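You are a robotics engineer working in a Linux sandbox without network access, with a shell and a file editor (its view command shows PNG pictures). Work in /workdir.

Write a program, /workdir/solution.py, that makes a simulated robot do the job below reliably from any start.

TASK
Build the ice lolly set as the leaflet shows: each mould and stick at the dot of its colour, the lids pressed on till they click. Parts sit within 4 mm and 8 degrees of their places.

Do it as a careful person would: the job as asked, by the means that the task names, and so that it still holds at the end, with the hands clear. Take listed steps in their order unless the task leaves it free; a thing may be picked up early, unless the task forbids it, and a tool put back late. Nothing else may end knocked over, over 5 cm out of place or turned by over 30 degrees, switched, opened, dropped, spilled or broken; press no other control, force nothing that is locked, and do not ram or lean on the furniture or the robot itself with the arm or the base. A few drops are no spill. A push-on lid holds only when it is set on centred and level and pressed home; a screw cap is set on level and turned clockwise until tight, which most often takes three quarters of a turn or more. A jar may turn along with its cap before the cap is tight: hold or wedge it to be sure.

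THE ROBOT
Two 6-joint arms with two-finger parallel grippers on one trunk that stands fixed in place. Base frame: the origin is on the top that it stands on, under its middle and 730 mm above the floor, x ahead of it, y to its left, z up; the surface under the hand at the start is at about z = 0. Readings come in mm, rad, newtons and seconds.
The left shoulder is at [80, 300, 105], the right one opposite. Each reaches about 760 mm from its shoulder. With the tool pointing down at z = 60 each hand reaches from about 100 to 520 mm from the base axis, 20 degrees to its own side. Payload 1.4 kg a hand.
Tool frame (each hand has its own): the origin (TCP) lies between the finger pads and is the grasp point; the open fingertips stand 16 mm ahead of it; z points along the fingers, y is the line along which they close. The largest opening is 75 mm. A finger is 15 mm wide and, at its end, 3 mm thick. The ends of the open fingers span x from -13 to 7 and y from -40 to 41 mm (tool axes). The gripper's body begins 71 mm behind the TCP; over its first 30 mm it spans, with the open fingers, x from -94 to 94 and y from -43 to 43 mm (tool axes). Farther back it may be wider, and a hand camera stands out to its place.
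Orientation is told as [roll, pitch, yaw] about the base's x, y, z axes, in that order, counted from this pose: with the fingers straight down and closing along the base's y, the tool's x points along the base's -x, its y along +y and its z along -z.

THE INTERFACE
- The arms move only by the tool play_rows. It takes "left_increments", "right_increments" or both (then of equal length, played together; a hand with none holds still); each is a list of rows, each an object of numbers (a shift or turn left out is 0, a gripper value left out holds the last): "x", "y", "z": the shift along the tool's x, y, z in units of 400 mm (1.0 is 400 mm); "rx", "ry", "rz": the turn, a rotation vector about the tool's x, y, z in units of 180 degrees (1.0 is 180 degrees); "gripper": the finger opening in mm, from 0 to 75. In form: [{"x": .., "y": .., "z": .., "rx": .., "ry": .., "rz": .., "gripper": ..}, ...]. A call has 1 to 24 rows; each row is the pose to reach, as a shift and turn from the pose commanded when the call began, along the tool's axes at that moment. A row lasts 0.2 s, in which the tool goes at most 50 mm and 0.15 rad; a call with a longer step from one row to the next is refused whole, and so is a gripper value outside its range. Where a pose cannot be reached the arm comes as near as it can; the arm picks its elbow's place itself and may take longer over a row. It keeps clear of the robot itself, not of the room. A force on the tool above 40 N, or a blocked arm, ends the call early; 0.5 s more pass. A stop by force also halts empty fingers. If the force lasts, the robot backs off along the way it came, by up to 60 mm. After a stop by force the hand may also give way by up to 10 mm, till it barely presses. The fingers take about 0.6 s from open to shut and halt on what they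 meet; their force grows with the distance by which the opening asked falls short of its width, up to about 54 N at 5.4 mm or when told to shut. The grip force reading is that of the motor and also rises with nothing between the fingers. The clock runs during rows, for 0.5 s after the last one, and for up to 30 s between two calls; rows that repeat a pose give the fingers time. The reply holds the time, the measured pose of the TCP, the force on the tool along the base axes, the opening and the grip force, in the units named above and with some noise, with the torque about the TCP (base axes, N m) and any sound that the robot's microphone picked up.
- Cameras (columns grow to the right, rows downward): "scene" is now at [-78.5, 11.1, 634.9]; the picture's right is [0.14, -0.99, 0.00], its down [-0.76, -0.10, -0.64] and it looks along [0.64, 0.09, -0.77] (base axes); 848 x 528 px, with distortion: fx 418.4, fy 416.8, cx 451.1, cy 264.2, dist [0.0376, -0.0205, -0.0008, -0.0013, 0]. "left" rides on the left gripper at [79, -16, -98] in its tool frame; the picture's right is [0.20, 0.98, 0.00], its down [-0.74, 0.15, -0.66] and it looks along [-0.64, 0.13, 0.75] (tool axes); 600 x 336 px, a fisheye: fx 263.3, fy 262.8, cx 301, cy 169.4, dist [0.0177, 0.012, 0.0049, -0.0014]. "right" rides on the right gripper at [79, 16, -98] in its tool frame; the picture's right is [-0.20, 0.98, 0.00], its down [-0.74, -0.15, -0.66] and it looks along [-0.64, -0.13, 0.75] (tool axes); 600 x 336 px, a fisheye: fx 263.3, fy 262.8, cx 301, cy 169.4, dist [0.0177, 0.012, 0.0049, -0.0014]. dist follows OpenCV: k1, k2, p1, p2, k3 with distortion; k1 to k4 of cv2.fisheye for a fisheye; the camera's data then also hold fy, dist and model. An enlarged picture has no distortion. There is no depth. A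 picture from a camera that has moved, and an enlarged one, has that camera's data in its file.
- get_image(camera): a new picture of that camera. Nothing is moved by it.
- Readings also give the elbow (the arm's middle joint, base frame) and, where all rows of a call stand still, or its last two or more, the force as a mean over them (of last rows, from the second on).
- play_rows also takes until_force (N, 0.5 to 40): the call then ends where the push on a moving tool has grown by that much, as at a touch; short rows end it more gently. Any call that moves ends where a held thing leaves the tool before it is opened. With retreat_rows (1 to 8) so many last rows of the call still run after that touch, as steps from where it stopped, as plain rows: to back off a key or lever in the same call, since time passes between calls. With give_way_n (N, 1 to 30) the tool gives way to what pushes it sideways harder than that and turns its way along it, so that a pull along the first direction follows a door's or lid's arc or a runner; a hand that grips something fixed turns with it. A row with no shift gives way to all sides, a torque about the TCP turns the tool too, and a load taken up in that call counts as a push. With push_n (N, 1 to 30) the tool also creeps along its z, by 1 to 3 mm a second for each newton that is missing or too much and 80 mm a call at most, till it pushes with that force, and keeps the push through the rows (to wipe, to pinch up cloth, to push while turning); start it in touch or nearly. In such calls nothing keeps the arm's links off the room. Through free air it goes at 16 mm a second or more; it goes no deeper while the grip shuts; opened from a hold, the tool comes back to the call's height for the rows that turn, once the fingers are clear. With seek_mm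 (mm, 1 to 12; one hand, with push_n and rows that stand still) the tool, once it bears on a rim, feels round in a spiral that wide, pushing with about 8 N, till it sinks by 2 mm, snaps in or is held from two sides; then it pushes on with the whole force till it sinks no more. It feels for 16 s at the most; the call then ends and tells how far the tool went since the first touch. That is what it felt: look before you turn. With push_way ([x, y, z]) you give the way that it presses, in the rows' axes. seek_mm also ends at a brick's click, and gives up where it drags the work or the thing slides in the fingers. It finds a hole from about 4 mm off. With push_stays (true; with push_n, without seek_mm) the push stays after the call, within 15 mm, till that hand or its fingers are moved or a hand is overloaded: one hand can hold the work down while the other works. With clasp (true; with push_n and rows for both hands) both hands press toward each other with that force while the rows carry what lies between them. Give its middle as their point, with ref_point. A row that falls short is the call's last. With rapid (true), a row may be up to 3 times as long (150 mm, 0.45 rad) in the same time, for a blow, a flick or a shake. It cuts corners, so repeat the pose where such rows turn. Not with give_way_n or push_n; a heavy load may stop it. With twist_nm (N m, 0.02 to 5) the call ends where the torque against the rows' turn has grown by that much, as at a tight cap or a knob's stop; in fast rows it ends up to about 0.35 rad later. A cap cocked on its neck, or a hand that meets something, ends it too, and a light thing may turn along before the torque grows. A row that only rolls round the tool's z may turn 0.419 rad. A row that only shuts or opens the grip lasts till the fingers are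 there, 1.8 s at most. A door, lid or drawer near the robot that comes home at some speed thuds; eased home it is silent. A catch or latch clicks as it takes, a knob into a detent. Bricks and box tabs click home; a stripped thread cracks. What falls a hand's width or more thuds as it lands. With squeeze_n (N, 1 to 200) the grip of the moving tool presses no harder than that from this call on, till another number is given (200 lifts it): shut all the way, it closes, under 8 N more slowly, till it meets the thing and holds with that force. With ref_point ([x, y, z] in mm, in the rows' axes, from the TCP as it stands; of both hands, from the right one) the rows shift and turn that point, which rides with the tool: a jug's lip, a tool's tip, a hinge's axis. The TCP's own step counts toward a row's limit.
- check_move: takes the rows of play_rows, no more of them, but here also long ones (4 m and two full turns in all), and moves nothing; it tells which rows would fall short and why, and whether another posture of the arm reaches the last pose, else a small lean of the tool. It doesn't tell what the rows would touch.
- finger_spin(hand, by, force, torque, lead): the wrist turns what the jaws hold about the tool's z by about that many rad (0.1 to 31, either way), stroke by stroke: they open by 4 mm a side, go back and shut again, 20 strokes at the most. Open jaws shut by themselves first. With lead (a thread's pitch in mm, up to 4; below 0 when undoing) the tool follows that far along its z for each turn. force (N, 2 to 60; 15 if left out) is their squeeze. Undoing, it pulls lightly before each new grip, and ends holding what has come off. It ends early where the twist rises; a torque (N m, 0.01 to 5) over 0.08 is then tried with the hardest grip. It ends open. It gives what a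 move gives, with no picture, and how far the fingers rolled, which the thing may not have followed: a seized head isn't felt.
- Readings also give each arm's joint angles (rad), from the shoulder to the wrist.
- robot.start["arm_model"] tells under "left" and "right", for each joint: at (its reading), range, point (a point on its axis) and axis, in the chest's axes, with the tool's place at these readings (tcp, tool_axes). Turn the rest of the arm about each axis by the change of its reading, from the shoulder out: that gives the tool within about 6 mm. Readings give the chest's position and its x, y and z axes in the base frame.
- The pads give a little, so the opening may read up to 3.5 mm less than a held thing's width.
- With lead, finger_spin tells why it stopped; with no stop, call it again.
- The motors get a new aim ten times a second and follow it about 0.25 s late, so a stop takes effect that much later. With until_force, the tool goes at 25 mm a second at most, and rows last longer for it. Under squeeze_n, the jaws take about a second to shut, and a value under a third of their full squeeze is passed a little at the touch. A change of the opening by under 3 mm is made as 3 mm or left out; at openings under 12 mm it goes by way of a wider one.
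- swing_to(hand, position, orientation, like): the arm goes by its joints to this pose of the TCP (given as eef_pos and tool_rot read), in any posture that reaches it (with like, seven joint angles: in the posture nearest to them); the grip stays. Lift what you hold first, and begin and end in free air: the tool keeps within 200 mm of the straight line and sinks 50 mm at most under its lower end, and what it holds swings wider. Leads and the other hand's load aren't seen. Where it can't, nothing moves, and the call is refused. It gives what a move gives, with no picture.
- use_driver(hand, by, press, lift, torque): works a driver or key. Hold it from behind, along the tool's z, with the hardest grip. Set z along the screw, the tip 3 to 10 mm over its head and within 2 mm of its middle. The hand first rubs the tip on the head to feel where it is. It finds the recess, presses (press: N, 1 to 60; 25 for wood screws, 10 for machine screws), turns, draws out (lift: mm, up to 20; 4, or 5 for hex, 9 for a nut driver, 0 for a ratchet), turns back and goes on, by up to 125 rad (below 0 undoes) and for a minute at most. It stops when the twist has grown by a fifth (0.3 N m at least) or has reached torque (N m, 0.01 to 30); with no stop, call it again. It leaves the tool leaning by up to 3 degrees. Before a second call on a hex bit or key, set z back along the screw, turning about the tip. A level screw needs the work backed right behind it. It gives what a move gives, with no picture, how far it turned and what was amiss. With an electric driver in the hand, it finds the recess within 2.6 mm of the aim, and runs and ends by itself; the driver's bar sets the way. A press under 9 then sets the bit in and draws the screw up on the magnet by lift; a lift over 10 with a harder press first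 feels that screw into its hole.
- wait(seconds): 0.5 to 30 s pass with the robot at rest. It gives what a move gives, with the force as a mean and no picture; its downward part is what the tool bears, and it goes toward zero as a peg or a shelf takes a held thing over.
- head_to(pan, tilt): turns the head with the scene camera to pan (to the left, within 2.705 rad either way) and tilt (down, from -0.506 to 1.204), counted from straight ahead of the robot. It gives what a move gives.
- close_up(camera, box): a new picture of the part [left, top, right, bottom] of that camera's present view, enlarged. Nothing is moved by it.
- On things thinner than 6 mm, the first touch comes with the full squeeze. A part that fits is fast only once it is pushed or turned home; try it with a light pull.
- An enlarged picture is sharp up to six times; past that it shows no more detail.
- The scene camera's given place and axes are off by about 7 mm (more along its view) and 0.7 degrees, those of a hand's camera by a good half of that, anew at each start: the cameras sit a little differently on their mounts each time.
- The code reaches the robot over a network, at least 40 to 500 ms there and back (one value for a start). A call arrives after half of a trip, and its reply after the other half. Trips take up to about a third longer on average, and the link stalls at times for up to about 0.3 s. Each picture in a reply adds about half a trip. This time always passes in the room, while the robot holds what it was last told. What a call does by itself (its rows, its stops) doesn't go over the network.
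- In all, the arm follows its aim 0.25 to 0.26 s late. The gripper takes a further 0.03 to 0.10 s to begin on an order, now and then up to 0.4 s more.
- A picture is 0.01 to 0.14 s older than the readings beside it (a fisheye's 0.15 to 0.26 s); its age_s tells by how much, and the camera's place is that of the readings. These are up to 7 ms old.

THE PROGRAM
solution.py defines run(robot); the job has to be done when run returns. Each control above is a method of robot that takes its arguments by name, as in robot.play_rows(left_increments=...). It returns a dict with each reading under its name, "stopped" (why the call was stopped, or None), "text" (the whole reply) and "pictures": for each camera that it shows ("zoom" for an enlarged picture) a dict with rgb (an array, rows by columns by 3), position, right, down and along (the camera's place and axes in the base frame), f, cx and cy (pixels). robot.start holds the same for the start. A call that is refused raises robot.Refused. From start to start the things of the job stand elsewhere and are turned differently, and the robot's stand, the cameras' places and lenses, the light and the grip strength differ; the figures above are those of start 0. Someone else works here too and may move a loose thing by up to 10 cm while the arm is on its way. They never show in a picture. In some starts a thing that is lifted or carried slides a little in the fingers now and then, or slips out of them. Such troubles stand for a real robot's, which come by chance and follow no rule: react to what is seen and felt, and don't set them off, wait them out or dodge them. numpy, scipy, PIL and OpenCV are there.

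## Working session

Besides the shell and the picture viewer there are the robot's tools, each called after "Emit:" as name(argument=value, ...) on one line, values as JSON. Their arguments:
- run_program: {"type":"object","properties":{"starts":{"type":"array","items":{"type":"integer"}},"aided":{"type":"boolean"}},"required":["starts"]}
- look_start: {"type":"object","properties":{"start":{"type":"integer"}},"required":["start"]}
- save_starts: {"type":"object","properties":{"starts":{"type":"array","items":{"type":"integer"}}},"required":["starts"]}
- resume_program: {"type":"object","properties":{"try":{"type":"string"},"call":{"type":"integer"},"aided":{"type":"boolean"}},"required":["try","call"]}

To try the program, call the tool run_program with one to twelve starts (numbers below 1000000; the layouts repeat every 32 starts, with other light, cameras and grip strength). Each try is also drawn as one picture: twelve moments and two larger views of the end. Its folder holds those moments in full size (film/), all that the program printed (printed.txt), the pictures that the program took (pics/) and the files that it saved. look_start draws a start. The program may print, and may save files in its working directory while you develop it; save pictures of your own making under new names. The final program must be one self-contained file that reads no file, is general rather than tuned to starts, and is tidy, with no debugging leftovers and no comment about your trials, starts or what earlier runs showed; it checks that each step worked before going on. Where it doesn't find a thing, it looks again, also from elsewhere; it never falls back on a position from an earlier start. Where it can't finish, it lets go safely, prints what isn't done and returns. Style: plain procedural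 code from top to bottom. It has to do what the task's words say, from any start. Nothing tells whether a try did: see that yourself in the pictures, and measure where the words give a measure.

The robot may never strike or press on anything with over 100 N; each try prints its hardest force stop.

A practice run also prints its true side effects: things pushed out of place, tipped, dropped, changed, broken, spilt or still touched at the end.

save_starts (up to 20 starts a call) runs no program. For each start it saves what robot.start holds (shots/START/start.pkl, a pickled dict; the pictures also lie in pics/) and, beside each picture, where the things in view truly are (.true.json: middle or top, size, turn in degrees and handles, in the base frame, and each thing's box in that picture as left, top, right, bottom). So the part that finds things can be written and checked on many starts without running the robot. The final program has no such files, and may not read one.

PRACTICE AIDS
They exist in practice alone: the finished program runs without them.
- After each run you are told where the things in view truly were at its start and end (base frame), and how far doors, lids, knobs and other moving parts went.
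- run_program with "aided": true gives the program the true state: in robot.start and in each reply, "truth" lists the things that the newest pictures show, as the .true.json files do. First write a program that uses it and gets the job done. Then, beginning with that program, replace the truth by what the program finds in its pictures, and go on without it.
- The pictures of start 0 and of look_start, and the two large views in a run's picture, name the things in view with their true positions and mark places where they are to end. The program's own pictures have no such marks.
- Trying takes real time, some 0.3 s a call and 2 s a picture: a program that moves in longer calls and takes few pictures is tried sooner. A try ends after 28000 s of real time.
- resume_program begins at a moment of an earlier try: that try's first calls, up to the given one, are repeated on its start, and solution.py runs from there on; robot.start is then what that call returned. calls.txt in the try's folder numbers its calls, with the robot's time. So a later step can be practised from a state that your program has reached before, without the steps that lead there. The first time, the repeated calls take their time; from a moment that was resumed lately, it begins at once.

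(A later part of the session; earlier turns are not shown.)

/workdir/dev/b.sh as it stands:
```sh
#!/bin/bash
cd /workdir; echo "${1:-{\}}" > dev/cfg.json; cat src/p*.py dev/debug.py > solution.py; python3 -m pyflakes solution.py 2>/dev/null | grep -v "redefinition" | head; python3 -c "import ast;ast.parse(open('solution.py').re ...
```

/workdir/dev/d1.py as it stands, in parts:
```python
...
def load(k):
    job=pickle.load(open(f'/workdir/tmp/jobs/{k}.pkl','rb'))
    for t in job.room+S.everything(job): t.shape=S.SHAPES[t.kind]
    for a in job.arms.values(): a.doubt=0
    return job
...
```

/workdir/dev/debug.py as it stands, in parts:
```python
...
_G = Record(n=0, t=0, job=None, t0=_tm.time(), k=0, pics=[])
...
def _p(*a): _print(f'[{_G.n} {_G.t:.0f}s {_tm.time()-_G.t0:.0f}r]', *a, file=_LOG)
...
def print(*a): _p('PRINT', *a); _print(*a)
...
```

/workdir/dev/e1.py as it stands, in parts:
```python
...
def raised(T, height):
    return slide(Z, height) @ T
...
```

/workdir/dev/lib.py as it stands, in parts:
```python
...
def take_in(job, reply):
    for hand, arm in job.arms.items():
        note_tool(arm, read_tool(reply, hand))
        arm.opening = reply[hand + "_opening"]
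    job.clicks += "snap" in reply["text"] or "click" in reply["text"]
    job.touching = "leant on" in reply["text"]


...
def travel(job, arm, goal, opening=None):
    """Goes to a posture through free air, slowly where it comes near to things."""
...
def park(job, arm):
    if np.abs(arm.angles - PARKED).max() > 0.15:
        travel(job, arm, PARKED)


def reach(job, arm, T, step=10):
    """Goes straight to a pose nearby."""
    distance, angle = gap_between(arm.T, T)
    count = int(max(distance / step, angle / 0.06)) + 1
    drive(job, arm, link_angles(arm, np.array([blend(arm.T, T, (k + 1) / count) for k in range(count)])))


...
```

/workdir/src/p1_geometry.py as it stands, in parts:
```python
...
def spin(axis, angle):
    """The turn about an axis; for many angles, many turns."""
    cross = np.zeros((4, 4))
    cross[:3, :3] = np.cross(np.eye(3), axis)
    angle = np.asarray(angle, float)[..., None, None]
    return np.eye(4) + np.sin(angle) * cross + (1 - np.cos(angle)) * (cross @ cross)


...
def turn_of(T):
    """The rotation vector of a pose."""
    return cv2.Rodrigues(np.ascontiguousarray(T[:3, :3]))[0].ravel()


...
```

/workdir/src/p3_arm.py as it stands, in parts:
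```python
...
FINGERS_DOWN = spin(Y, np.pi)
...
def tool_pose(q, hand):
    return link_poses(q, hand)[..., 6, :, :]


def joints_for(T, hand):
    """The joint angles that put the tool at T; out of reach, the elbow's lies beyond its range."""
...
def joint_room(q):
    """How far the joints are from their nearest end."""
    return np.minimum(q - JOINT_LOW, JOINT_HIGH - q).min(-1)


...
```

```bash
cd /workdir; grep "PLAN\|PLACED\|FAILED\|PRINT\|FORGET\|TEXT\|survey\|\]     white\|\]     [a-z]* stick" runs/036_start1/log.txt | cut -c1-230 | tail -n +22
```

```text
[257 277s 271r] PLAN green mould [358.8 470.6  37.5] yaw -269.7 tilt 0.0 m 0.99/187 x -100 left cost 2.6 skew 0 tilt 11 ['22 [ 0.   3.9 78. ] [ 0.  -0.2 -1. ]'] 
[293 308s 304r] PLACED green mould [313.1 143.6  50.2] yaw -258.4 tilt 0.5 m 0.65/224 off [0.2 1.  0.7]
[294 308s 306r] PLAN red mould [278.4 503.4  37.5] yaw -246.7 tilt 0.0 m 0.88/189 x -20 left cost 4.6 skew 0 tilt 48 ['22 [ 0.   9.4 73.6] [ 0.  -0.7 -0.7]'] 
[304 321s 316r] FAILED red mould [280.6 504.   81.5] yaw -247.4 tilt 1.1 m 0.88/381 off [-439.3   43.2   32. ]
[304 321s 316r] PRINT Trying again: the red mould lies badly in the fingers
[319 348s 345r] PLAN red mould [128.9 113.1  37.6] yaw 61.0 tilt 0.6 m 0.92/250 x -20 left cost 2.1 skew 0 tilt 10 ['40 [ 3.7  0.  78.5] [-0.2  0.  -1. ]'] 
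[351 380s 374r] PLACED red mould [329.9  64.6  49.8] yaw -257.4 tilt 0.6 m 0.80/247 off [1.  1.3 0.3]
[352 380s 376r] PLAN purple mould [230.3 493.   10.6] yaw 89.6 tilt 87.0 m 0.93/316 x 60 left cost 7.8 skew 14 tilt 23 ['38 [-9.3  0.  33.7] [0.9 0.  0.3]', '22 [ 0.   6.9 78.9] [ 0.  -0.4 -0.9]'] meet
[400 449s 439r] PLACED purple mould [344.8 -13.4  51. ] yaw -258.8 tilt 0.4 m 0.79/195 off [0.4 0.1 1.4]
[401 449s 441r] PLAN white lid [393.8 270.4  16.5] yaw 0.5 tilt 0.0 m 0.95/234 x 60 left cost 2.5 skew 0 tilt 16 ['48 [-5.2  0.  20.9] [ 0.3  0.  -1. ]'] 
[431 483s 473r]    TEXT ['heard: snap']
[436 487s 478r] PLACED white lid [345.1 -13.1  89.3] yaw -77.9 tilt 0.2 m 0.93/243 off [ 0.2 -0.7  0.8]
[437 487s 480r] PLAN white lid [339.8 270.   16.5] yaw 0.4 tilt 0.0 m 0.96/239 x 20 left cost 2.4 skew 0 tilt 12 ['48 [-4.6  0.  21.9] [ 0.2  0.  -1. ]'] 
[480 527s 525r]    TEXT ['heard: snap']
[485 532s 530r] PLACED white lid [337.2  25.4  88.7] yaw -77.7 tilt 0.7 m 0.84/201 off [ 1.  -0.4  0.2]
[486 532s 532r] PLAN white lid [538.7 330.2   7.5] yaw 56.1 tilt 0.0 m 0.96/228 x -20 left cost 3.0 skew 0 tilt 13 ['48 [-4.6  0.  21. ] [ 0.2  0.  -1. ]'] 
[516 566s 565r]    TEXT ['heard: snap']
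[521 571s 569r] PLACED white lid [329.9  64.3  88.7] yaw -78.0 tilt 0.5 m 0.83/200 off [1.3 0.6 0.2]
[522 571s 571r] PLAN white lid [281.6 294.4  16.5] yaw -191.4 tilt 0.0 m 0.96/241 x -60 left cost 3.4 skew 0 tilt 10 ['28 [ 0.  -3.9 21.6] [ 0.   0.2 -1. ]'] 
[552 601s 597r]    TEXT ['heard: snap']
[557 605s 602r] PLACED white lid [320.7 104.2  89.4] yaw -77.6 tilt 0.1 m 0.84/212 off [ 0.4 -0.2  0.9]
[558 605s 606r] PLAN white lid [154.7 316.    7.5] yaw -218.0 tilt 0.0 m 1.00/164 x -100 left cost 4.4 skew 0 tilt 32 ['48 [-4.2  0.  20.8] [ 0.5  0.  -0.8]'] 
[561 617s 611r]    TEXT ["left hand out of reach, approached as far as the arm can: row 1 (row 1: the arm would meet the robot's body; short by 10.0 mm and 0.017 rad)"]
[562 618s 611r]    TEXT ["left hand out of reach, approached as far as the arm can: row 1 (row 1: the arm would meet the robot's body; short by 12.0 mm and 0.017 rad)"]
[565 619s 613r]    TEXT ["left hand out of reach, approached as far as the arm can: row 1 (row 1: the arm would meet the robot's body; short by 13.0 mm and 0.0 rad)"]
[568 623s 615r]    TEXT ["left hand out of reach, approached as far as the arm can: row 4 (row 4: the arm would meet the robot's body; short by 10.0 mm and 0.0 rad)"]
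[571 628s 617r] PRINT Trying again: something is in the way of the white lid
[573 630s 618r]    TEXT ['left hand out of reach, approached as far as the arm can: row 2 (row 2: joint 4 at its end (1 is at the shoulder); short by 14.0 mm and 0.0 rad)']
[574 631s 619r]    TEXT ['left hand out of reach, approached as far as the arm can: row 1 (row 1: joint 4 at its end (1 is at the shoulder); short by 4.0 mm and 0.052 rad)']
[576 632s 621r] PLAN white lid [155.5 315.9   7.6] yaw -218.0 tilt 0.5 m 1.00/149 x -100 left cost 4.4 skew 0 tilt 32 ['48 [-4.1  0.  20.6] [ 0.5  0.  -0.8]'] 
[577 634s 622r]    TEXT ["left hand out of reach, approached as far as the arm can: row 2 (row 2: the arm would meet the robot's body; short by 37.0 mm and 0.14 rad)"]
[578 635s 623r]    TEXT ["left hand out of reach, approached as far as the arm can: row 2 (row 2: the arm would meet the robot's body; short by 4.0 mm and 0.035 rad)"]
[580 638s 625r]    TEXT ["left hand out of reach, approached as far as the arm can: row 1 (row 1: the arm would meet the robot's body; short by 11.0 mm and 0.087 rad)"]
[584 642s 629r]    TEXT ["left hand out of reach, approached as far as the arm can: row 1 (row 1: the arm would meet the robot's body; short by 13.0 mm and 0.087 rad)"]
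[589 656s 640r] PRINT Trying again: something is in the way of the white lid
[592 665s 646r]    TEXT ['left hand out of reach, approached as far as the arm can: row 12 (row 12: joint 6 at its end (1 is at the shoulder); short by 7.0 mm and 0.035 rad)']
[594 671s 649r]    TEXT ['left hand out of reach, approached as far as the arm can: row 4 (row 4: joint 4 at its end (1 is at the shoulder); short by 10.0 mm and 0.035 rad)']
[595 671s 650r] FORGET forget_the_gone purple stick [232. 347.  58.] yaw 0.4 tilt 0.0 m 0.96/152
[595 671s 650r] FORGET forget_the_gone yellow stick [340.1 348.   58. ] yaw 0.4 tilt 0.0 m 1.00/120
[595 671s 650r] FORGET forget_the_gone red stick [448.1 348.8  58. ] yaw 0.4 tilt 0.0 m 0.96/149
[595 671s 650r] FORGET forget_the_gone green stick [392.4 348.5  58. ] yaw 0.4 tilt 0.0 m 0.92/155
[596 673s 651r]    TEXT ['stopped in row 7 (left hand): the force on the tool passed its limit at 40 N (the readings are from after the stop); the commanded pose is now the measured one']
[596 673s 651r] PRINT Trying again: the left arm was stopped: stopped in row 7 (left hand): the force on the tool passed its limit at 40 N (the readings are from after the stop); the commanded pose is now the measured one
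[608 680s 667r] survey ('scene',) missing []
[608 680s 667r]     purple stick [258.1 448.5  58. ] yaw -180.4 tilt 0.0 m 0.96/174
[608 680s 667r]     yellow stick [366.2 447.8  58. ] yaw -0.5 tilt 0.0 m 1.00/162
[608 680s 667r]     red stick [482.7 455.6  49. ] yaw -2.6 tilt 0.0 m 1.00/168
[608 680s 667r]     green stick [420.2 448.1  58. ] yaw -180.9 tilt 0.0 m 0.94/165
[608 680s 667r] PLAN white lid [156.  315.8   7.7] yaw -218.2 tilt 0.8 m 0.94/128 x -100 left cost 5.3 skew 0 tilt 33 ['48 [-4.8  0.  21.6] [ 0.5  0.  -0.8]'] 
[610 690s 670r]    TEXT ["left hand out of reach, approached as far as the arm can: row 1 (row 1: the arm would meet the robot's body; short by 5.0 mm and 0.017 rad)"]
[612 690s 671r] FORGET pick white lid [164.5 301.3  10.5] yaw -214.7 tilt 1.8 m 0.42/247
[612 690s 671r] PRINT Trying again: the white lid is not where it was
[620 696s 680r] survey ('scene',) missing []
[620 696s 680r]     white lid [157.8 285.7   7.5] yaw -34.3 tilt 0.0 m 0.88/243
[620 696s 681r] PLAN white lid [157.8 285.7   7.5] yaw -34.3 tilt 0.0 m 0.88/243 x -100 left cost 5.3 skew 0 tilt 10 ['28 [ 0.  -0.3 20.1] [ 0.  -0.2 -1. ]'] 
[621 701s 682r]    TEXT ["left hand out of reach, approached as far as the arm can: row 16 (row 16: the arm would meet the robot's body; short by 5.0 mm and 0.017 rad)"]
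[632 711s 689r] PRINT Trying again: something is in the way of the white lid
[636 718s 694r] PLAN white lid [157.7 285.9   7.7] yaw -34.2 tilt 0.6 m 0.93/483 x -100 left cost 5.1 skew 0 tilt 12 ['28 [ 0.   0.4 21.2] [ 0.  -0.2 -1. ]'] 
[648 733s 703r] PRINT Trying again: something is in the way of the white lid
[652 740s 707r] PLAN white lid [162.  280.8   7.9] yaw -35.9 tilt 0.1 m 0.99/488 x -100 left cost 5.2 skew 0 tilt 12 ['28 [ 0.   0.4 22.1] [ 0.  -0.2 -1. ]'] 
[653 742s 709r]    TEXT ['left hand out of reach, approached as far as the arm can: row 2 (row 2: joint 4 at its end (1 is at the shoulder); short by 22.0 mm and 0.07 rad)']
[654 743s 709r]    TEXT ["left hand out of reach, approached as far as the arm can: row 1 (row 1: the arm can't take that pose from this posture; short by 23.0 mm and 0.14 rad)"]
[667 792s 734r] PRINT Trying again: something is in the way of the white lid
[669 798s 736r]    TEXT ["left hand out of reach, approached as far as the arm can: row 16 (row 16: the arm can't take that pose from this posture; short by 17.0 mm and 0.052 rad)"]
[670 798s 742r] PLAN white lid [163.6 279.5   7.9] yaw -36.8 tilt 0.3 m 0.99/259 x -100 left cost 5.1 skew 0 tilt 15 ['28 [ 0.   0.8 21. ] [ 0.  -0.3 -1. ]'] 
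[671 805s 746r]    TEXT ['left hand out of reach, approached as far as the arm can: row 1 (row 1: joint 4 at its end (1 is at the shoulder); short by 23.0 mm and 0.087 rad)']
[672 806s 746r]    TEXT ["left hand out of reach, approached as far as the arm can: row 1 (row 1: the arm can't take that pose from this posture; short by 23.0 mm and 0.105 rad)"]
[672 806s 746r] PRINT Giving up: the left arm cannot reach that far
[674 808s 748r]    TEXT ['left hand out of reach, approached as far as the arm can: row 1 (row 1: joint 4 at its end (1 is at the shoulder); short by 24.0 mm and 0.14 rad)']
[674 808s 748r] PRINT Not in place: orange stick, pink filler, purple stick, yellow stick, red stick, green stick, white lid
[674 808s 748r] PRINT seated 12 calls 674 real 748
```

View /workdir/runs/036_start1/film.png

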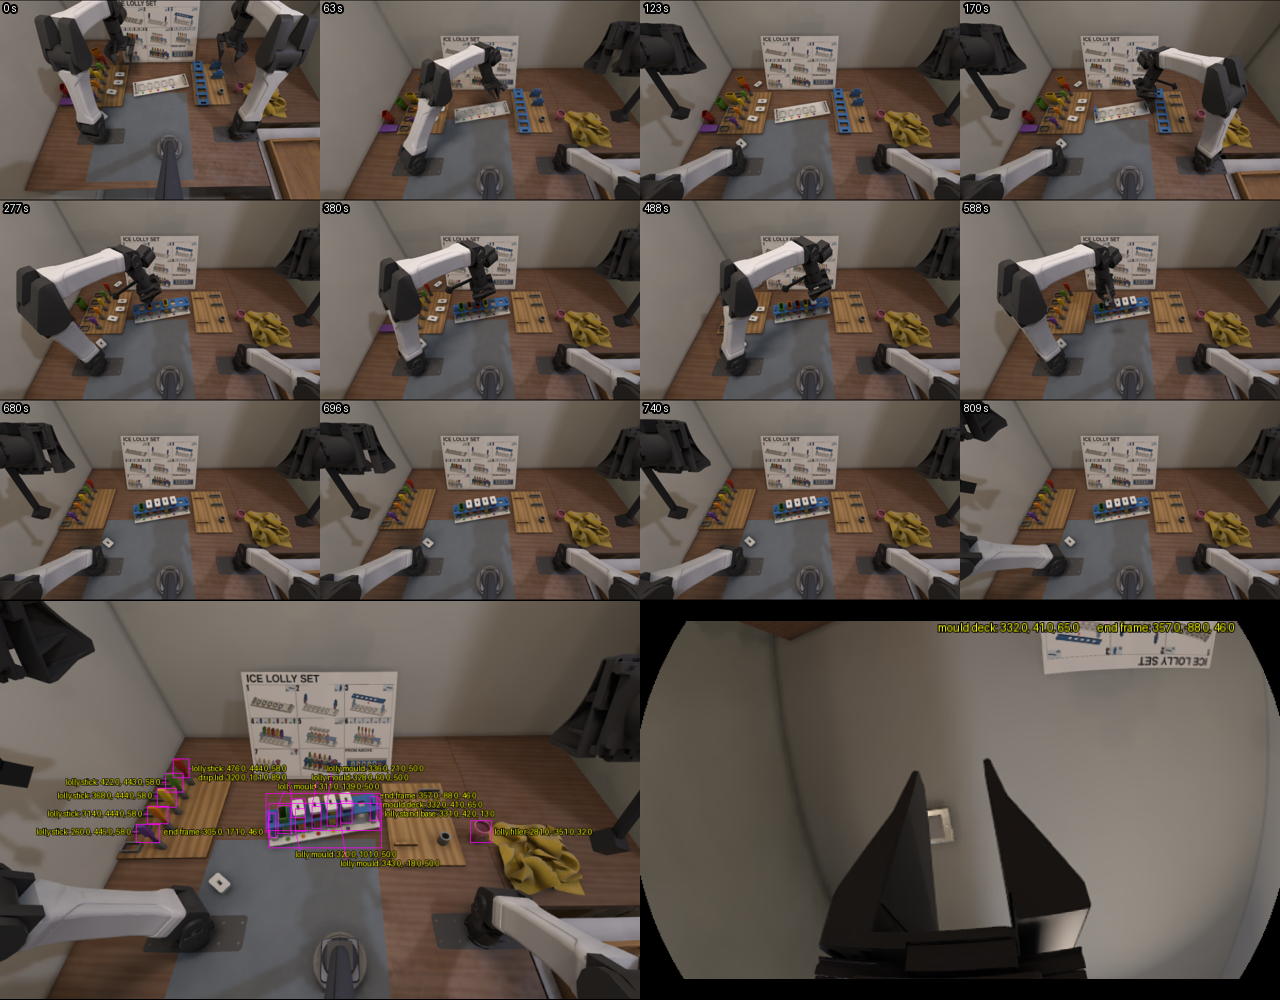

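```bash
cd /workdir; awk -F'[[ ]' '$2>=558 && $2<=600' runs/036_start1/log.txt | cut -c1-250; sed -n 558,598p runs/036_start1/calls.txt | cut -c1-150
```

```text
[558 605s 606r] PLAN white lid [154.7 316.    7.5] yaw -218.0 tilt 0.0 m 1.00/164 x -100 left cost 4.4 skew 0 tilt 32 ['48 [-4.2  0.  20.8] [ 0.5  0.  -0.8]'] 
[558 605s 606r]     route left 64 gaps 35 4 4 [-0.3 -0.   2.3  1.4  0.2 -0.3]
[561 617s 611r]    TEXT ["left hand out of reach, approached as far as the arm can: row 1 (row 1: the arm would meet the robot's body; short by 10.0 mm and 0.017 rad)"]
[562 618s 611r]    TEXT ["left hand out of reach, approached as far as the arm can: row 1 (row 1: the arm would meet the robot's body; short by 12.0 mm and 0.017 rad)"]
[562 618s 611r]     settle (3, 2) x 2 z 57.8 left [ 0.8  0.3 -9.2] 0.5deg F [-0.1 -1.   1.7]
[564 618s 613r]   look pick hand [ 2.  -1.7 -2.2  0.   0.   0. ] | [ 0.8 -0.2  0.1 -0.2 -0.5 -0.1] | lid 1.00/149
[565 619s 613r]    TEXT ["left hand out of reach, approached as far as the arm can: row 1 (row 1: the arm would meet the robot's body; short by 13.0 mm and 0.0 rad)"]
[567 621s 614r]     settle (1.5, 3) x 3 z 45.0 left [  0.3   1.6 -24. ] 1.9deg F [1.2 0.6 1.7]
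[568 623s 615r]    TEXT ["left hand out of reach, approached as far as the arm can: row 4 (row 4: the arm would meet the robot's body; short by 10.0 mm and 0.0 rad)"]
[571 628s 617r]     settle (1.1, 4) x 4 z 21.0 left [  0.    1.7 -46.5] 2.4deg F [-0.2 -0.5  1.4]
[571 628s 617r] PRINT Trying again: something is in the way of the white lid
[573 630s 618r]    TEXT ['left hand out of reach, approached as far as the arm can: row 2 (row 2: joint 4 at its end (1 is at the shoulder); short by 14.0 mm and 0.0 rad)']
[573 630s 618r]     route left 62 gaps 14 14 80 [ 0.  -0.6  1.2  1.4  0.   0. ]
[574 631s 619r]    TEXT ['left hand out of reach, approached as far as the arm can: row 1 (row 1: joint 4 at its end (1 is at the shoulder); short by 4.0 mm and 0.052 rad)']
[576 632s 621r] PLAN white lid [155.5 315.9   7.6] yaw -218.0 tilt 0.5 m 1.00/149 x -100 left cost 4.4 skew 0 tilt 32 ['48 [-4.1  0.  20.6] [ 0.5  0.  -0.8]'] 
[576 632s 621r]     route left 43 gaps -9 -9 4 [-0.3 -0.   2.3  1.4  0.2 -0.3]
[577 634s 622r]    TEXT ["left hand out of reach, approached as far as the arm can: row 2 (row 2: the arm would meet the robot's body; short by 37.0 mm and 0.14 rad)"]
[578 635s 623r]    TEXT ["left hand out of reach, approached as far as the arm can: row 2 (row 2: the arm would meet the robot's body; short by 4.0 mm and 0.035 rad)"]
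[580 638s 625r]    TEXT ["left hand out of reach, approached as far as the arm can: row 1 (row 1: the arm would meet the robot's body; short by 11.0 mm and 0.087 rad)"]
[580 638s 625r]     settle (3, 2) x 2 z 57.8 left [ 11.8 -42.8   4.9] 21.6deg F [1.  2.3 1.9]
[582 638s 627r]   look pick hand [ 1.8 -1.6 -2.1 -0.  -0.1  0. ] | [ 0.6 -0.1  0.1  0.7 -0.1 -0.2] | lid 0.94/128
[584 642s 629r]    TEXT ["left hand out of reach, approached as far as the arm can: row 1 (row 1: the arm would meet the robot's body; short by 13.0 mm and 0.087 rad)"]
[585 644s 631r]     settle (1.5, 3) x 3 z 44.8 left [ 17.  -58.5  -7.8] 26.1deg F [1.8 4.3 3.6]
[589 656s 640r]     settle (1.1, 4) x 4 z 20.8 left [ 28.5 -77.2 -43.1] 33.2deg F [-0.9 11.8 16. ]
[589 656s 640r] PRINT Trying again: something is in the way of the white lid
[591 660s 644r]     route left 112 gaps -4 -4 80 [ 0.  -0.6  1.2  1.4  0.   0. ]
[592 665s 646r]    TEXT ['left hand out of reach, approached as far as the arm can: row 12 (row 12: joint 6 at its end (1 is at the shoulder); short by 7.0 mm and 0.035 rad)']
[594 671s 649r]    TEXT ['left hand out of reach, approached as far as the arm can: row 4 (row 4: joint 4 at its end (1 is at the shoulder); short by 10.0 mm and 0.035 rad)']
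[595 671s 650r] FORGET forget_the_gone purple stick [232. 347.  58.] yaw 0.4 tilt 0.0 m 0.96/152
[595 671s 650r] FORGET forget_the_gone yellow stick [340.1 348.   58. ] yaw 0.4 tilt 0.0 m 1.00/120
[595 671s 650r] FORGET forget_the_gone red stick [448.1 348.8  58. ] yaw 0.4 tilt 0.0 m 0.96/149
[595 671s 650r] FORGET forget_the_gone green stick [392.4 348.5  58. ] yaw 0.4 tilt 0.0 m 0.92/155
[595 671s 650r]     route left 27 gaps 80 80 80 [ 0.  -0.6  1.2  1.4  0.   0. ]
[596 673s 651r]    TEXT ['stopped in row 7 (left hand): the force on the tool passed its limit at 40 N (the readings are from after the stop); the commanded pose is now the measured one']
[596 673s 651r] PRINT Trying again: the left arm was stopped: stopped in row 7 (left hand): the force on the tool passed its limit at 40 N (the readings are from after the stop); the commanded pose is now the measured one
[598 676s 653r]     route left 42 gaps 35 35 80 [ 0.  -0.6  1.2  1.4  0.   0. ]
558 605.7 s get_image
559 614.8 s play_rows
560 616.5 s play_rows
561 617.3 s play_rows
562 618.1 s play_rows
563 618.1 s close_up
564 618.2 s close_up
565 619.1 s play_rows
566 620.0 s play_rows
567 621.3 s play_rows
568 622.7 s play_rows
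569 624.2 s play_rows
570 625.8 s play_rows
571 627.5 s play_rows
572 629.0 s wait
573 630.0 s play_rows
574 631.0 s play_rows
575 632.1 s play_rows
576 632.2 s get_image
577 634.0 s play_rows
578 635.0 s play_rows
579 637.4 s play_rows
580 638.4 s play_rows
581 638.5 s close_up
582 638.6 s close_up
583 641.0 s play_rows
584 641.8 s play_rows
585 644.4 s play_rows
586 647.0 s play_rows
587 649.9 s play_rows
588 653.1 s play_rows
589 656.3 s play_rows
590 657.8 s wait
591 660.0 s play_rows
592 664.6 s play_rows
593 669.9 s play_rows
594 671.3 s play_rows
595 671.4 s get_image
596 673.4 s play_rows
597 674.9 s wait
598 676.3 s play_rows
```

```bash
cd /workdir; for s in 8 10 9; do echo == $s; grep "FAILED\|PRINT\|FORGET\|TEXT" runs/036_start$s/log.txt | grep -v "heard: snap" | cut -c1-230; grep -c "heard: snap" runs/036_start$s/log.txt; done; grep "PLAN" runs/036_start10/log.txt | cut -c1-220
```

```text
== 8
[728 857s 821r] PRINT The set is built.
[728 857s 821r] PRINT seated 19 calls 728 real 821
5
== 10
[391 529s 471r] FAILED white lid [329.3 209.1  59.7] yaw 0.5 tilt 0.4 m 0.78/322 off [-280.5  -18.6  -28.8]
[391 529s 471r] PRINT Trying again: the left arm cannot reach that far
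[394 533s 476r] FAILED white lid [329.3 209.   60.3] yaw 0.9 tilt 0.9 m 0.76/361 off [-280.3  -18.6  -28.2]
[394 533s 476r] PRINT Trying again: the left arm cannot reach that far
[397 537s 481r] FAILED white lid [329.8 209.1  60.4] yaw 0.9 tilt 0.7 m 0.76/352 off [-280.4  -18.1  -28.1]
[397 537s 481r] PRINT Trying again: the left arm cannot reach that far
[829 1065s 988r] PRINT The set is built.
[829 1065s 988r] PRINT seated 19 calls 829 real 988
5
== 9
[737 797s 783r] PRINT The set is built.
[737 797s 783r] PRINT seated 19 calls 737 real 783
5
[84 142s 120r] PLAN blue frame [ 410.  -313.8   43. ] yaw 1.4 tilt 0.0 m 0.98/149 x -132 right cost 1.2 skew 0 tilt 30 ['56 [-5.5  0.  47.5] [ 0.5  0.  -0.9]'] 
[120 180s 154r] PLAN blue frame [ 475.5 -312.9   43. ] yaw -178.8 tilt 0.0 m 0.98/152 x 132 right cost 1.2 skew 0 tilt 22 ['56 [ 4.   0.  46.5] [-0.4  0.  -0.9]'] 
[151 215s 185r] PLAN blue deck [ 377.4 -217.9   24. ] yaw 1.1 tilt 0.0 m 0.85/1371 x 0 right cost 1.4 skew 0 tilt 12 ['17 [ 0.  -4.1 13. ] [ 0.   0.2 -1. ]'] 
[187 252s 218r] PLAN purple mould [196.  406.4  37.5] yaw 26.7 tilt 0.0 m 0.98/176 x 60 left cost 2.6 skew 0 tilt 20 ['22 [ 0.  -2.1 79.7] [ 0.   0.3 -0.9]'] 
[219 292s 256r] PLAN red mould [330.5 364.5  46.5] yaw 1.0 tilt 0.0 m 1.00/167 x -20 left cost 2.4 skew 0 tilt 30 ['22 [ 0.  -7.3 76.7] [ 0.   0.5 -0.9]'] 
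[251 334s 297r] PLAN yellow mould [453.1 453.7  37.5] yaw -223.9 tilt 0.0 m 0.97/178 x 20 left cost 4.1 skew 0 tilt 58 ['22 [ 0.   9.6 71.8] [ 0.  -0.8 -0.5]'] 
[290 386s 346r] PLAN green mould [371.1 456.3  37.5] yaw -222.3 tilt 0.0 m 0.93/198 x -100 left cost 4.6 skew 0 tilt 59 ['22 [ 0.  11.  72.2] [ 0.  -0.9 -0.5]'] 
[324 430s 388r] PLAN orange mould [521.8 449.7  10.6] yaw 70.6 tilt 87.0 m 0.91/252 x -60 left cost 7.2 skew 0 tilt 24 ['36 [-12.1   0.   21.4] [0.9 0.  0.4]', '40 [ 7.2  0.  77.8] [-0.5  0.  -0.9]'] meet
[380 510s 457r] PLAN white lid [330.9 212.   16.5] yaw 0.3 tilt 0.0 m 0.94/228 x 60 left cost 2.7 skew 0 tilt 16 ['48 [-5.2  0.  21.1] [ 0.3  0.  -1. ]'] 
[410 557s 504r] PLAN white lid [235.4  -7.1   8. ] yaw -23.0 tilt 0.3 m 0.98/374 x 60 right cost 2.5 skew 0 tilt 16 ['48 [-1.   0.  21.4] [ 0.3  0.  -1. ]'] 
[444 610s 552r] PLAN white lid [384.9 212.4  16.5] yaw 0.4 tilt 0.0 m 0.95/227 x 20 left cost 2.7 skew 0 tilt 22 ['48 [-6.6  0.  21.4] [ 0.4  0.  -0.9]'] 
[502 680s 617r] PLAN white lid [276.9 211.6  16.5] yaw 0.4 tilt 0.0 m 0.97/239 x -20 left cost 2.6 skew 0 tilt 14 ['48 [-5.1  0.  22.1] [ 0.3  0.  -1. ]'] 
[557 742s 680r] PLAN white lid [439.  212.8  16.5] yaw 0.5 tilt 0.0 m 0.97/167 x -60 left cost 2.6 skew 0 tilt 17 ['48 [-5.7  0.  22.3] [ 0.3  0.  -1. ]'] 
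[587 780s 717r] PLAN white lid [493.1 213.2  16.5] yaw 0.5 tilt 0.0 m 0.95/225 x -100 left cost 2.8 skew 0 tilt 13 ['48 [-4.5  0.  21.3] [ 0.2  0.  -1. ]'] 
[618 818s 755r] PLAN purple stick [277.2 289.6  58. ] yaw 0.4 tilt 0.0 m 0.88/134 x 60 left cost 1.7 skew 0 tilt 33 ['24 [-6.7  0.  87.7] [ 0.5  0.  -0.8]'] 
[653 857s 790r] PLAN yellow stick [385.2 290.4  58. ] yaw 0.4 tilt 0.0 m 0.94/152 x 20 left cost 1.5 skew 0 tilt 37 ['24 [-6.5  0.  86.3] [ 0.6  0.  -0.8]'] 
[684 892s 823r] PLAN red stick [493.2 291.2  58. ] yaw 0.4 tilt 0.0 m 0.96/155 x -20 left cost 1.7 skew 0 tilt 31 ['24 [-7.6  0.  89.7] [ 0.5  0.  -0.9]'] 
[717 930s 858r] PLAN orange stick [331.1 290.   58. ] yaw 0.4 tilt 0.0 m 0.96/143 x -60 left cost 1.4 skew 0 tilt 24 ['24 [-5.3  0.  88.1] [ 0.4  0.  -0.9]'] 
[761 978s 909r] PLAN green stick [437.5 290.7  58. ] yaw 0.4 tilt 0.0 m 0.95/139 x -100 left cost 1.4 skew 0 tilt 31 ['24 [-7.   0.  88.9] [ 0.5  0.  -0.9]'] 
[795 1017s 947r] PLAN pink filler [ 430.4 -421.8   32. ] yaw 3.7 tilt 0.0 m 0.94/222 x 102 right cost 1.3 skew 0 tilt 28 ['38 [ 0.   6.  65.2] [ 0.  -0.5 -0.9]'] 
```

```bash
cd /workdir; awk -F'[[ ]' '$2>=380 && $2<=412' runs/036_start10/log.txt | cut -c1-250; ls runs/036_start1/; python3 - <<'EOF'
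import pickle
s=pickle.load(open('/workdir/shots/'+sorted(__import__('os').listdir('/workdir/shots'))[0]+'/start.pkl','rb'))
print(s.keys()); print(s['text'][:1500]); print(s['arm_model']['left'])
EOF
```

```text
[380 510s 457r] PLAN white lid [330.9 212.   16.5] yaw 0.3 tilt 0.0 m 0.94/228 x 60 left cost 2.7 skew 0 tilt 16 ['48 [-5.2  0.  21.1] [ 0.3  0.  -1. ]'] 
[380 510s 457r]     route right 55 gaps 31 31 80 [ 0.  -0.6  1.2  1.4  0.   0. ]
[381 518s 459r]     route left 36 gaps 80 17 17 [-0.3 -0.1  2.1  0.9  0.1  0.3]
[383 522s 461r]     settle (3, 2) x 1 z 67.1 left [ 0.   0.3 -1.4] 0.2deg F [0.2 0.1 2.6]
[385 522s 463r]   look pick hand [ 0.3 -1.  -0.3 -0.2 -0.  -0.1] | [-0.2 -0.   0.2  0.2  0.1  0.2] | lid 0.99/430
[386 524s 464r]     settle (1.5, 3) x 1 z 54.3 left [-0.3  0.8 -0.7] 0.4deg F [ 1.  -0.7  1.4]
[387 526s 465r]     settle (1.1, 4) x 1 z 30.3 left [ 0.   0.5 -1.2] 0.3deg F [0.7 0.5 1.7]
[388 527s 466r]     fingers 0 45 -> 46.9 41.0
[391 529s 470r]   look see_held hand [-0.8 -0.5  0.2  0.  -0.1  0. ] | [-0.1 -2.4  0.2 -0.1  0.  -0. ] | lid 0.78/322
[391 529s 471r]     route left 56 gaps 22 22 80 [-0.8  0.9 -1.   3.  -0.2 -0.6]
[391 529s 471r] FAILED white lid [329.3 209.1  59.7] yaw 0.5 tilt 0.4 m 0.78/322 off [-280.5  -18.6  -28.8]
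[391 529s 471r] PRINT Trying again: the left arm cannot reach that far
[394 533s 475r]   look see_held hand [-0.1 -1.4  0.3  0.  -0.1  0. ] | [ 0.  -0.1 -0.  -0.4  0.3 -0.2] | lid 0.76/361
[394 533s 476r]     route left 57 gaps 22 22 80 [-0.8  0.9 -1.   3.  -0.2 -0.6]
[394 533s 476r] FAILED white lid [329.3 209.   60.3] yaw 0.9 tilt 0.9 m 0.76/361 off [-280.3  -18.6  -28.2]
[394 533s 476r] PRINT Trying again: the left arm cannot reach that far
[397 537s 480r]   look see_held hand [-0.2 -1.2  0.3  0.  -0.1  0. ] | [-0.  -0.   0.1  0.1 -0.3  0. ] | lid 0.74/325
[397 537s 481r]     route left 56 gaps 22 22 80 [-0.8  0.9 -1.   3.  -0.2 -0.6]
[397 537s 481r] FAILED white lid [329.8 209.1  60.4] yaw 0.9 tilt 0.7 m 0.76/352 off [-280.4  -18.1  -28.1]
[397 537s 481r] PRINT Trying again: the left arm cannot reach that far
[400 540s 485r]   look see_held hand [-0.3 -1.3  0.3 -0.  -0.1  0. ] | [ 0.   0.   0.   0.1 -0.2  0. ] | lid 0.75/323
[400 540s 490r]     route left 38 gaps 22 22 45 [-1.1  0.2  1.8  0.9  0.2  0.6]
[402 551s 496r]     settle (1.5, 3) x 1 z 27.1 left [0.6 0.6 0.5] 0.2deg F [ 1.6 -3.   1.5]
[405 554s 498r]     settle (1, 3) x 3 z 19.1 left [ 0.8 -0.1 -3.1] 0.2deg F [-1.4  2.   4.2]
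[406 555s 499r]     fingers 57.0 -> 57.1 0.1
[409 557s 502r]   look put_down hand [ 1.1  0.2 -1.7 -0.  -0.1 -0.2] | [ 0.5 -0.   0.5 -0.3  0.1 -0.6] | lid 0.98/374
[410 557s 504r] PLAN white lid [235.4  -7.1   8. ] yaw -23.0 tilt 0.3 m 0.98/374 x 60 right cost 2.5 skew 0 tilt 16 ['48 [-1.   0.  21.4] [ 0.3  0.  -1. ]'] 
[410 557s 504r]     route left 51 gaps 31 31 80 [ 0.  -0.6  1.2  1.4  0.   0. ]
[411 564s 507r]     route right 80 gaps 80 36 36 [ 1.3  0.3  1.8  1.1 -0.3  1.4]
calls.txt
dbg
film
film.png
job_120.pkl
job_148.pkl
job_177.pkl
job_227.pkl
job_256.pkl
job_293.pkl
job_318.pkl
job_351.pkl
job_400.pkl
job_436.pkl
job_485.pkl
job_521.pkl
job_557.pkl
job_575.pkl
job_594.pkl
job_599.pkl
job_614.pkl
job_635.pkl
job_651.pkl
job_669.pkl
job_84.pkl
log.txt
pics
printed.txt
solution.py
dict_keys(['stopped', 'text', 't', 'left_eef_pos', 'left_tool_rot', 'left_force', 'left_moment', 'left_opening', 'left_grip_force', 'left_joint angles', 'left_elbow', 'right_eef_pos', 'right_tool_rot', 'right_force', 'right_moment', 'right_opening', 'right_grip_force', 'right_joint angles', 'right_elbow', 'chest position', 'chest axes', 'head pan, tilt', 'pictures', 'arm_model'])
t: 0.0
left_eef_pos: [397.4, 294.8, 132.8]
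left_tool_rot: [-0.01, 0.012, 0.002]
left_force: [-0.5, -0.6, 0.3]
left_moment: [0.02, -0.01, 0.0]
left_opening: 75.0
left_grip_force: 0.1
left_joint angles: [0.009, 0.445, 0.0, 1.25, 1.459, 1.56, 0.012]
left_elbow: [194.1, 299.2, 343.0]
right_eef_pos: [398.3, -294.8, 120.7]
right_tool_rot: [0.009, 0.021, -0.002]
right_force: [-0.1, 0.8, -0.2]
right_moment: [0.05, 0.01, 0.0]
right_opening: 75.0
right_grip_force: 0.1
right_joint angles: [0.009, 0.454, 0.0, 1.286, 1.422, 1.562, 0.01]
right_elbow: [195.8, -299.1, 341.9]
chest position: [-0.0, 0.1, 104.9]
chest axes: [[1.0, 0.0, 0.0], [0.0, 1.0, 0.0], [0.0, 0.0, 1.0]]
head pan, tilt: [0.136, 0.873]
{'at': [0.00908, 0.44541, 0.0, 1.24931, 1.4591, 1.56085, 0.01152], 'range': [[-2.58309, 3.01942], [-1.53589, 2.05949], [0.0, 0.0], [0.03491, 3.05433], [-1.53589, 1.53589], [0.03491, 3.10669], [-2.05949, 2.05949]], 'point': [[60.0, 300.0, -40.9], [80.0, 299.8, 0.0], [80.0, 299.8, 0.0], [193.8, 298.8, 238.3], [444.3, 296.5, 267.5], [482.9, 296.1, 193.0], [442.9, 296.1, 158.2]], 'axis': [[0.0, 0.0, -1.0], [0.0091, 1.0, 0.0], [0.0, 0.0, 0.0], [0.0091, 1.0, 0.0], [0.0091, 1.0, 0.0], [0.9999, -0.0091, -0.0124], [0.0125, 0.0098, 0.9999]], 'slides': [False, False, False, False, False, False, False], 'tcp': [397.3, 294.8, 27.8], 'tool_axes': [[-0.9999, -0.0023, 0.0125], [-0.0024, 1.0, -0.0097], [-0.0125, -0.0098, -0.9999]]}
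```

```bash
cd /workdir/dev; cat > x3.py <<'EOF'
def _rows(arm, Ts):
    steps = inv(tool_pose(arm.command, arm.hand)) @ Ts
    return [dict(zip(("x", "y", "z", "rx", "ry", "rz"), np.r_[s[:3, 3] / 400, turn_of(s) / np.pi].tolist())) for s in steps]
def _extra(r): return [l for l in r['text'].split('\n') if l.strip() and not l.startswith(('left_', 'right_', 't:', 'chest', 'head'))]
def experiment(job):
    arm = job.arms['left']; rng = np.random.default_rng(1)
    park(job, job.arms['right'])
    travel(job, arm, np.array([-0.8, -0.15, 2.0, 1.2, 0, 0]), 60)
    n = 200000
    a, r, z, yaw, tilt, sw = rng.uniform((-2, 60, 10, -2, -0.8, -0.8), (2, 230, 90, 2, 0.8, 0.8), (n, 6)).T
    T = spin(Z, a + yaw) @ spin(Y, -tilt) @ spin(X, sw) @ FINGERS_DOWN
    T[:, :3, 3] = np.c_[60 + r * np.cos(a), 300 + r * np.sin(a), z]
    q = joints_for(T, 'left'); ok = (joint_room(q) > 0.05) & (np.abs(q[:, 0]) < 1.4)
    T, q = T[ok], q[ok]; out = []
    _p(len(T))
    for k in range(500):
        try: r = job.robot.check_move(left_increments=_rows(arm, T[k:k + 1]))
        except job.robot.Refused as e: r = dict(text=str(e))
        out.append((q[k], r['text']))
        if k < 30: _p(T[k, :3, 3], np.round(q[k], 2), _extra(r))
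    _pk.dump(out, open('probe.pkl', 'wb'))
    r = job.robot.check_move(left_increments=_rows(arm, T[:6])); _p(_extra(r), list(r))
    # resync
    for k in range(3):
        C = tool_pose(arm.command, 'left'); R = C @ inv(FINGERS_DOWN)
        rpy = [np.arctan2(R[2, 1], R[2, 2]), -np.arcsin(R[2, 0]), np.arctan2(R[1, 0], R[0, 0])]
        t = _G.t; q0 = arm.q
        r = job.robot.swing_to(hand='left', position=C[:3, 3].tolist(), orientation=[float(v) for v in rpy]); take_in(job, r)
        _p('swing', _G.t - t, _extra(r), np.degrees(arm.q - q0) * 10, np.degrees(arm.q - arm.command) * 10)
        reach(job, arm, raised(arm.T, 10)); _p('  after reach', np.degrees(arm.q - arm.command) * 10)
EOF
./b.sh '{"resume":"/workdir/runs/036_start1/job_557.pkl","exp":"/workdir/dev/x3.py","text":1}'
```

```text
{"resume":"/workdir/runs/036_start1/job_557.pkl","exp":"/workdir/dev/x3.py","text":1}
```

Emit:
resume_program(try="036_start1", call=557)

```text
start 1: the program ran to its end; ended at 640 s after 508 calls; force stops 0; side effects: none; picture: runs/037_start1/film.png
truly, at the start (base frame, mm): lolly stand base middle [331.0, 42.0, 13.0], turned -79.0 degrees; end frame middle [370.0, -266.0, 43.0], turned 0.0 degrees; end frame middle [435.0, -266.0, 43.0], turned 0.0 degrees; mould deck middle [340.0, -170.0, 24.0], turned 0.0 degrees; lolly mould middle [360.0, 466.0, 38.0], turned -90.0 degrees; lolly stick middle [393.0, 344.0, 58.0], turned 0.0 degrees; lolly mould middle [527.0, 409.0, 38.0], turned -147.0 degrees; lolly stick middle [287.0, 344.0, 58.0], turned 0.0 degrees; lolly mould middle [280.0, 500.0, 38.0], turned -67.0 degrees; lolly stick middle [449.0, 344.0, 58.0], turned 0.0 degrees; lolly mould middle [394.0, 418.0, 47.0], turned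 0.0 degrees; lolly stick middle [341.0, 344.0, 58.0], turned 0.0 degrees; lolly mould middle [233.0, 489.0, 11.0], turned -89.0 degrees; lolly stick middle [233.0, 344.0, 58.0], turned 0.0 degrees; lolly filler middle [281.0, -351.0, 32.0], turned 62.0 degrees; drip lid middle [282.0, 291.0, 17.0], turned -12.0 degrees
truly, at the end (base frame, mm): lolly stand base middle [331.0, 42.0, 13.0], turned -79.0 degrees; end frame middle [305.0, 171.0, 46.0], turned 101.0 degrees; end frame middle [357.0, -88.0, 46.0], turned 101.0 degrees; mould deck middle [332.0, 41.0, 65.0], turned -79.0 degrees; lolly mould middle [313.0, 140.0, 50.0], turned -79.0 degrees; lolly stick middle [395.0, 344.0, 58.0], turned 0.0 degrees; lolly mould middle [320.0, 101.0, 50.0], turned 101.0 degrees; lolly stick middle [287.0, 344.0, 58.0], turned 0.0 degrees; lolly mould middle [328.0, 60.0, 50.0], turned -79.0 degrees; lolly stick middle [449.0, 344.0, 58.0], turned 0.0 degrees; lolly mould middle [336.0, 21.0, 50.0], turned -79.0 degrees; lolly stick middle [341.0, 344.0, 58.0], turned 0.0 degrees; lolly mould middle [343.0, -18.0, 50.0], turned -79.0 degrees; lolly stick middle [233.0, 344.0, 58.0], turned 0.0 degrees; lolly filler middle [281.0, -351.0, 32.0], turned 62.0 degrees; drip lid middle [320.0, 101.0, 89.0], turned 102.0 degrees
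```

```bash
cd /workdir; cut -c1-330 runs/037_start1/log.txt | sed -n '1,16p;34,50p'; python3 - <<'EOF'
import pickle,collections,re
o=pickle.load(open('/workdir/runs/037_start1/probe.pkl','rb'))
print(collections.Counter(re.sub(r'-?[\d.]+','N',t)[:160] for q,t in o))
EOF
```

```text
[557 0s 371r]     route left 28 gaps 35 30 44 [-0.8 -0.1  2.   1.2  0.   0. ]
[558 608s 372r] 88197
[559 608s 372r] [281.3 310.5  21.5] [ 0.5 -0.2  2.5  0.8 -0.3  1.4] ['every row is in reach']
[560 608s 373r] [210.7 177.8  34.3] [-0.7  0.5  1.8  1.4 -0.1 -0.2] ['every row is in reach']
[561 608s 373r] [ 10.1 476.3  53.3] [ 1.1  0.1  2.4  1.   0.8 -0.2] ["left hand would fall short: row 1 (row 1: the arm would meet the robot's body; short by 232.0 mm and 1.065 rad; another posture of the arm reaches the last pose)"]
[562 608s 373r] [157.1 337.9  77.2] [-0.  -0.4  2.4  1.3  0.4  0.5] ['every row is in reach']
[563 608s 373r] [130.6 146.8  74.4] [-0.4 -0.2  2.4  1.2 -0.5  1.1] ['every row is in reach']
[564 608s 373r] [ 77.2 368.5  76. ] [ 0.9 -0.3  2.4  1.4 -0.  -0.9] ["left hand would fall short: row 1 (row 1: the arm would meet the robot's body; short by 157.0 mm and 0.524 rad; no clear posture reaches the last pose from here)"]
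[565 608s 373r] [125.2 362.6  41.7] [-0.2 -0.4  2.6  1.2  0.2 -0.9] ["left hand would fall short: row 1 (row 1: the arm would meet the robot's body; short by 90.0 mm and 0.227 rad; no clear posture reaches the last pose from here)"]
[566 608s 373r] [117.5 358.3  40.1] [ 0.9 -0.9  2.6  1.2 -0.2 -0.4] ["left hand would fall short: row 1 (row 1: the arm would meet the robot's body; short by 120.0 mm and 0.611 rad; no clear posture reaches the last pose from here)"]
[567 608s 373r] [250.7 368.8  68.1] [ 0.3  0.1  2.   1.2 -0.1 -0.6] ['every row is in reach']
[568 608s 374r] [165.3 399.8  16.2] [ 1.1  0.4  2.1  1.2 -0.4 -0.4] ["left hand would fall short: row 1 (row 1: the arm would meet the robot's body; short by 175.0 mm and 1.082 rad; another posture of the arm reaches the last pose)"]
[569 608s 374r] [100.1 179.8  28.6] [-1.1  0.3  2.1  1.4  0.1  1.2] ["left hand would fall short: row 1 (row 1: the arm would meet the robot's body; short by 11.0 mm and 0.087 rad; no clear posture reaches the last pose from here)"]
[570 608s 374r] [216.  385.5  51.7] [-0.2 -0.1  2.5  0.9  0.7 -0.1] ["left hand would fall short: row 1 (row 1: the arm would meet the robot's body; short by 96.0 mm and 0.349 rad; no clear posture reaches the last pose from here; it does with the tool turned by [-0.244, 0.07, 0.035] rad about the base axes)"]
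[571 608s 374r] [143.6  87.9  70.7] [-1.1 -0.1  2.1  1.1 -0.3 -0.7] ['every row is in reach']
[572 608s 374r] [221.5 201.2  12.1] [-0.6  0.2  2.2  1.  -0.  -0.2] ['every row is in reach']
[1060 636s 439r] swing 27.399999999999977 [] [ 0.6 -0.7  2.  -0.1  0.1 -3.4] [-1.8  3.9 -4.1  6.6  5.2  5.3]
[1061 637s 440r]   after reach [ 1.3  0.8  6.7 -6.1  0.5  0.7]
[1062 637s 440r] swing 0.7999999999999545 [] [-0.2  0.1 -0.8 -0.4 -0.7 -1. ] [ 1.1  0.9  5.9 -6.5 -0.2 -0.3]
[1063 638s 441r]   after reach [ 1.  -2.2  7.7 -6.8  0.4  0.7]
[1064 639s 441r] swing 0.8000000000000682 [] [ 0.2  0.1 -0.1 -0.  -0.  -0.2] [ 1.2 -2.   7.5 -6.8  0.4  0.5]
[1065 640s 442r]   after reach [ 0.5 -4.2  7.  -6.4  0.5  1.2]
[1065 640s 442r] END NoneType: None

Counter({'every row is in reach': 261, "left hand would fall short: row N (row N: the arm would meet the robot's body; short by N mm and N rad; no clear posture reaches the last pose from here)": 95, "left hand would fall short: row N (row N: the arm would meet the robot's body; short by N mm and N rad; no clear posture reaches the last pose from here; it doe": 77, "left hand would fall short: row N (row N: the arm would meet the robot's body; short by N mm and N rad; another posture of the arm reaches the last pose)": 63, 'left hand would fall short: row N (row N: joint N at its end (N is at the shoulder); short by N mm and N rad; another posture of the arm reaches the last pose)': 2, "left hand would fall short: row N (row N: the arm can't take that pose from this posture; short by N mm and N rad; another posture of the arm reaches the last p": 1, 'left hand would fall short: row N (row N: joint N, N at its end (N is at the shoulder); short by N mm and N rad; another posture of the arm reaches the last pos': 1})
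```

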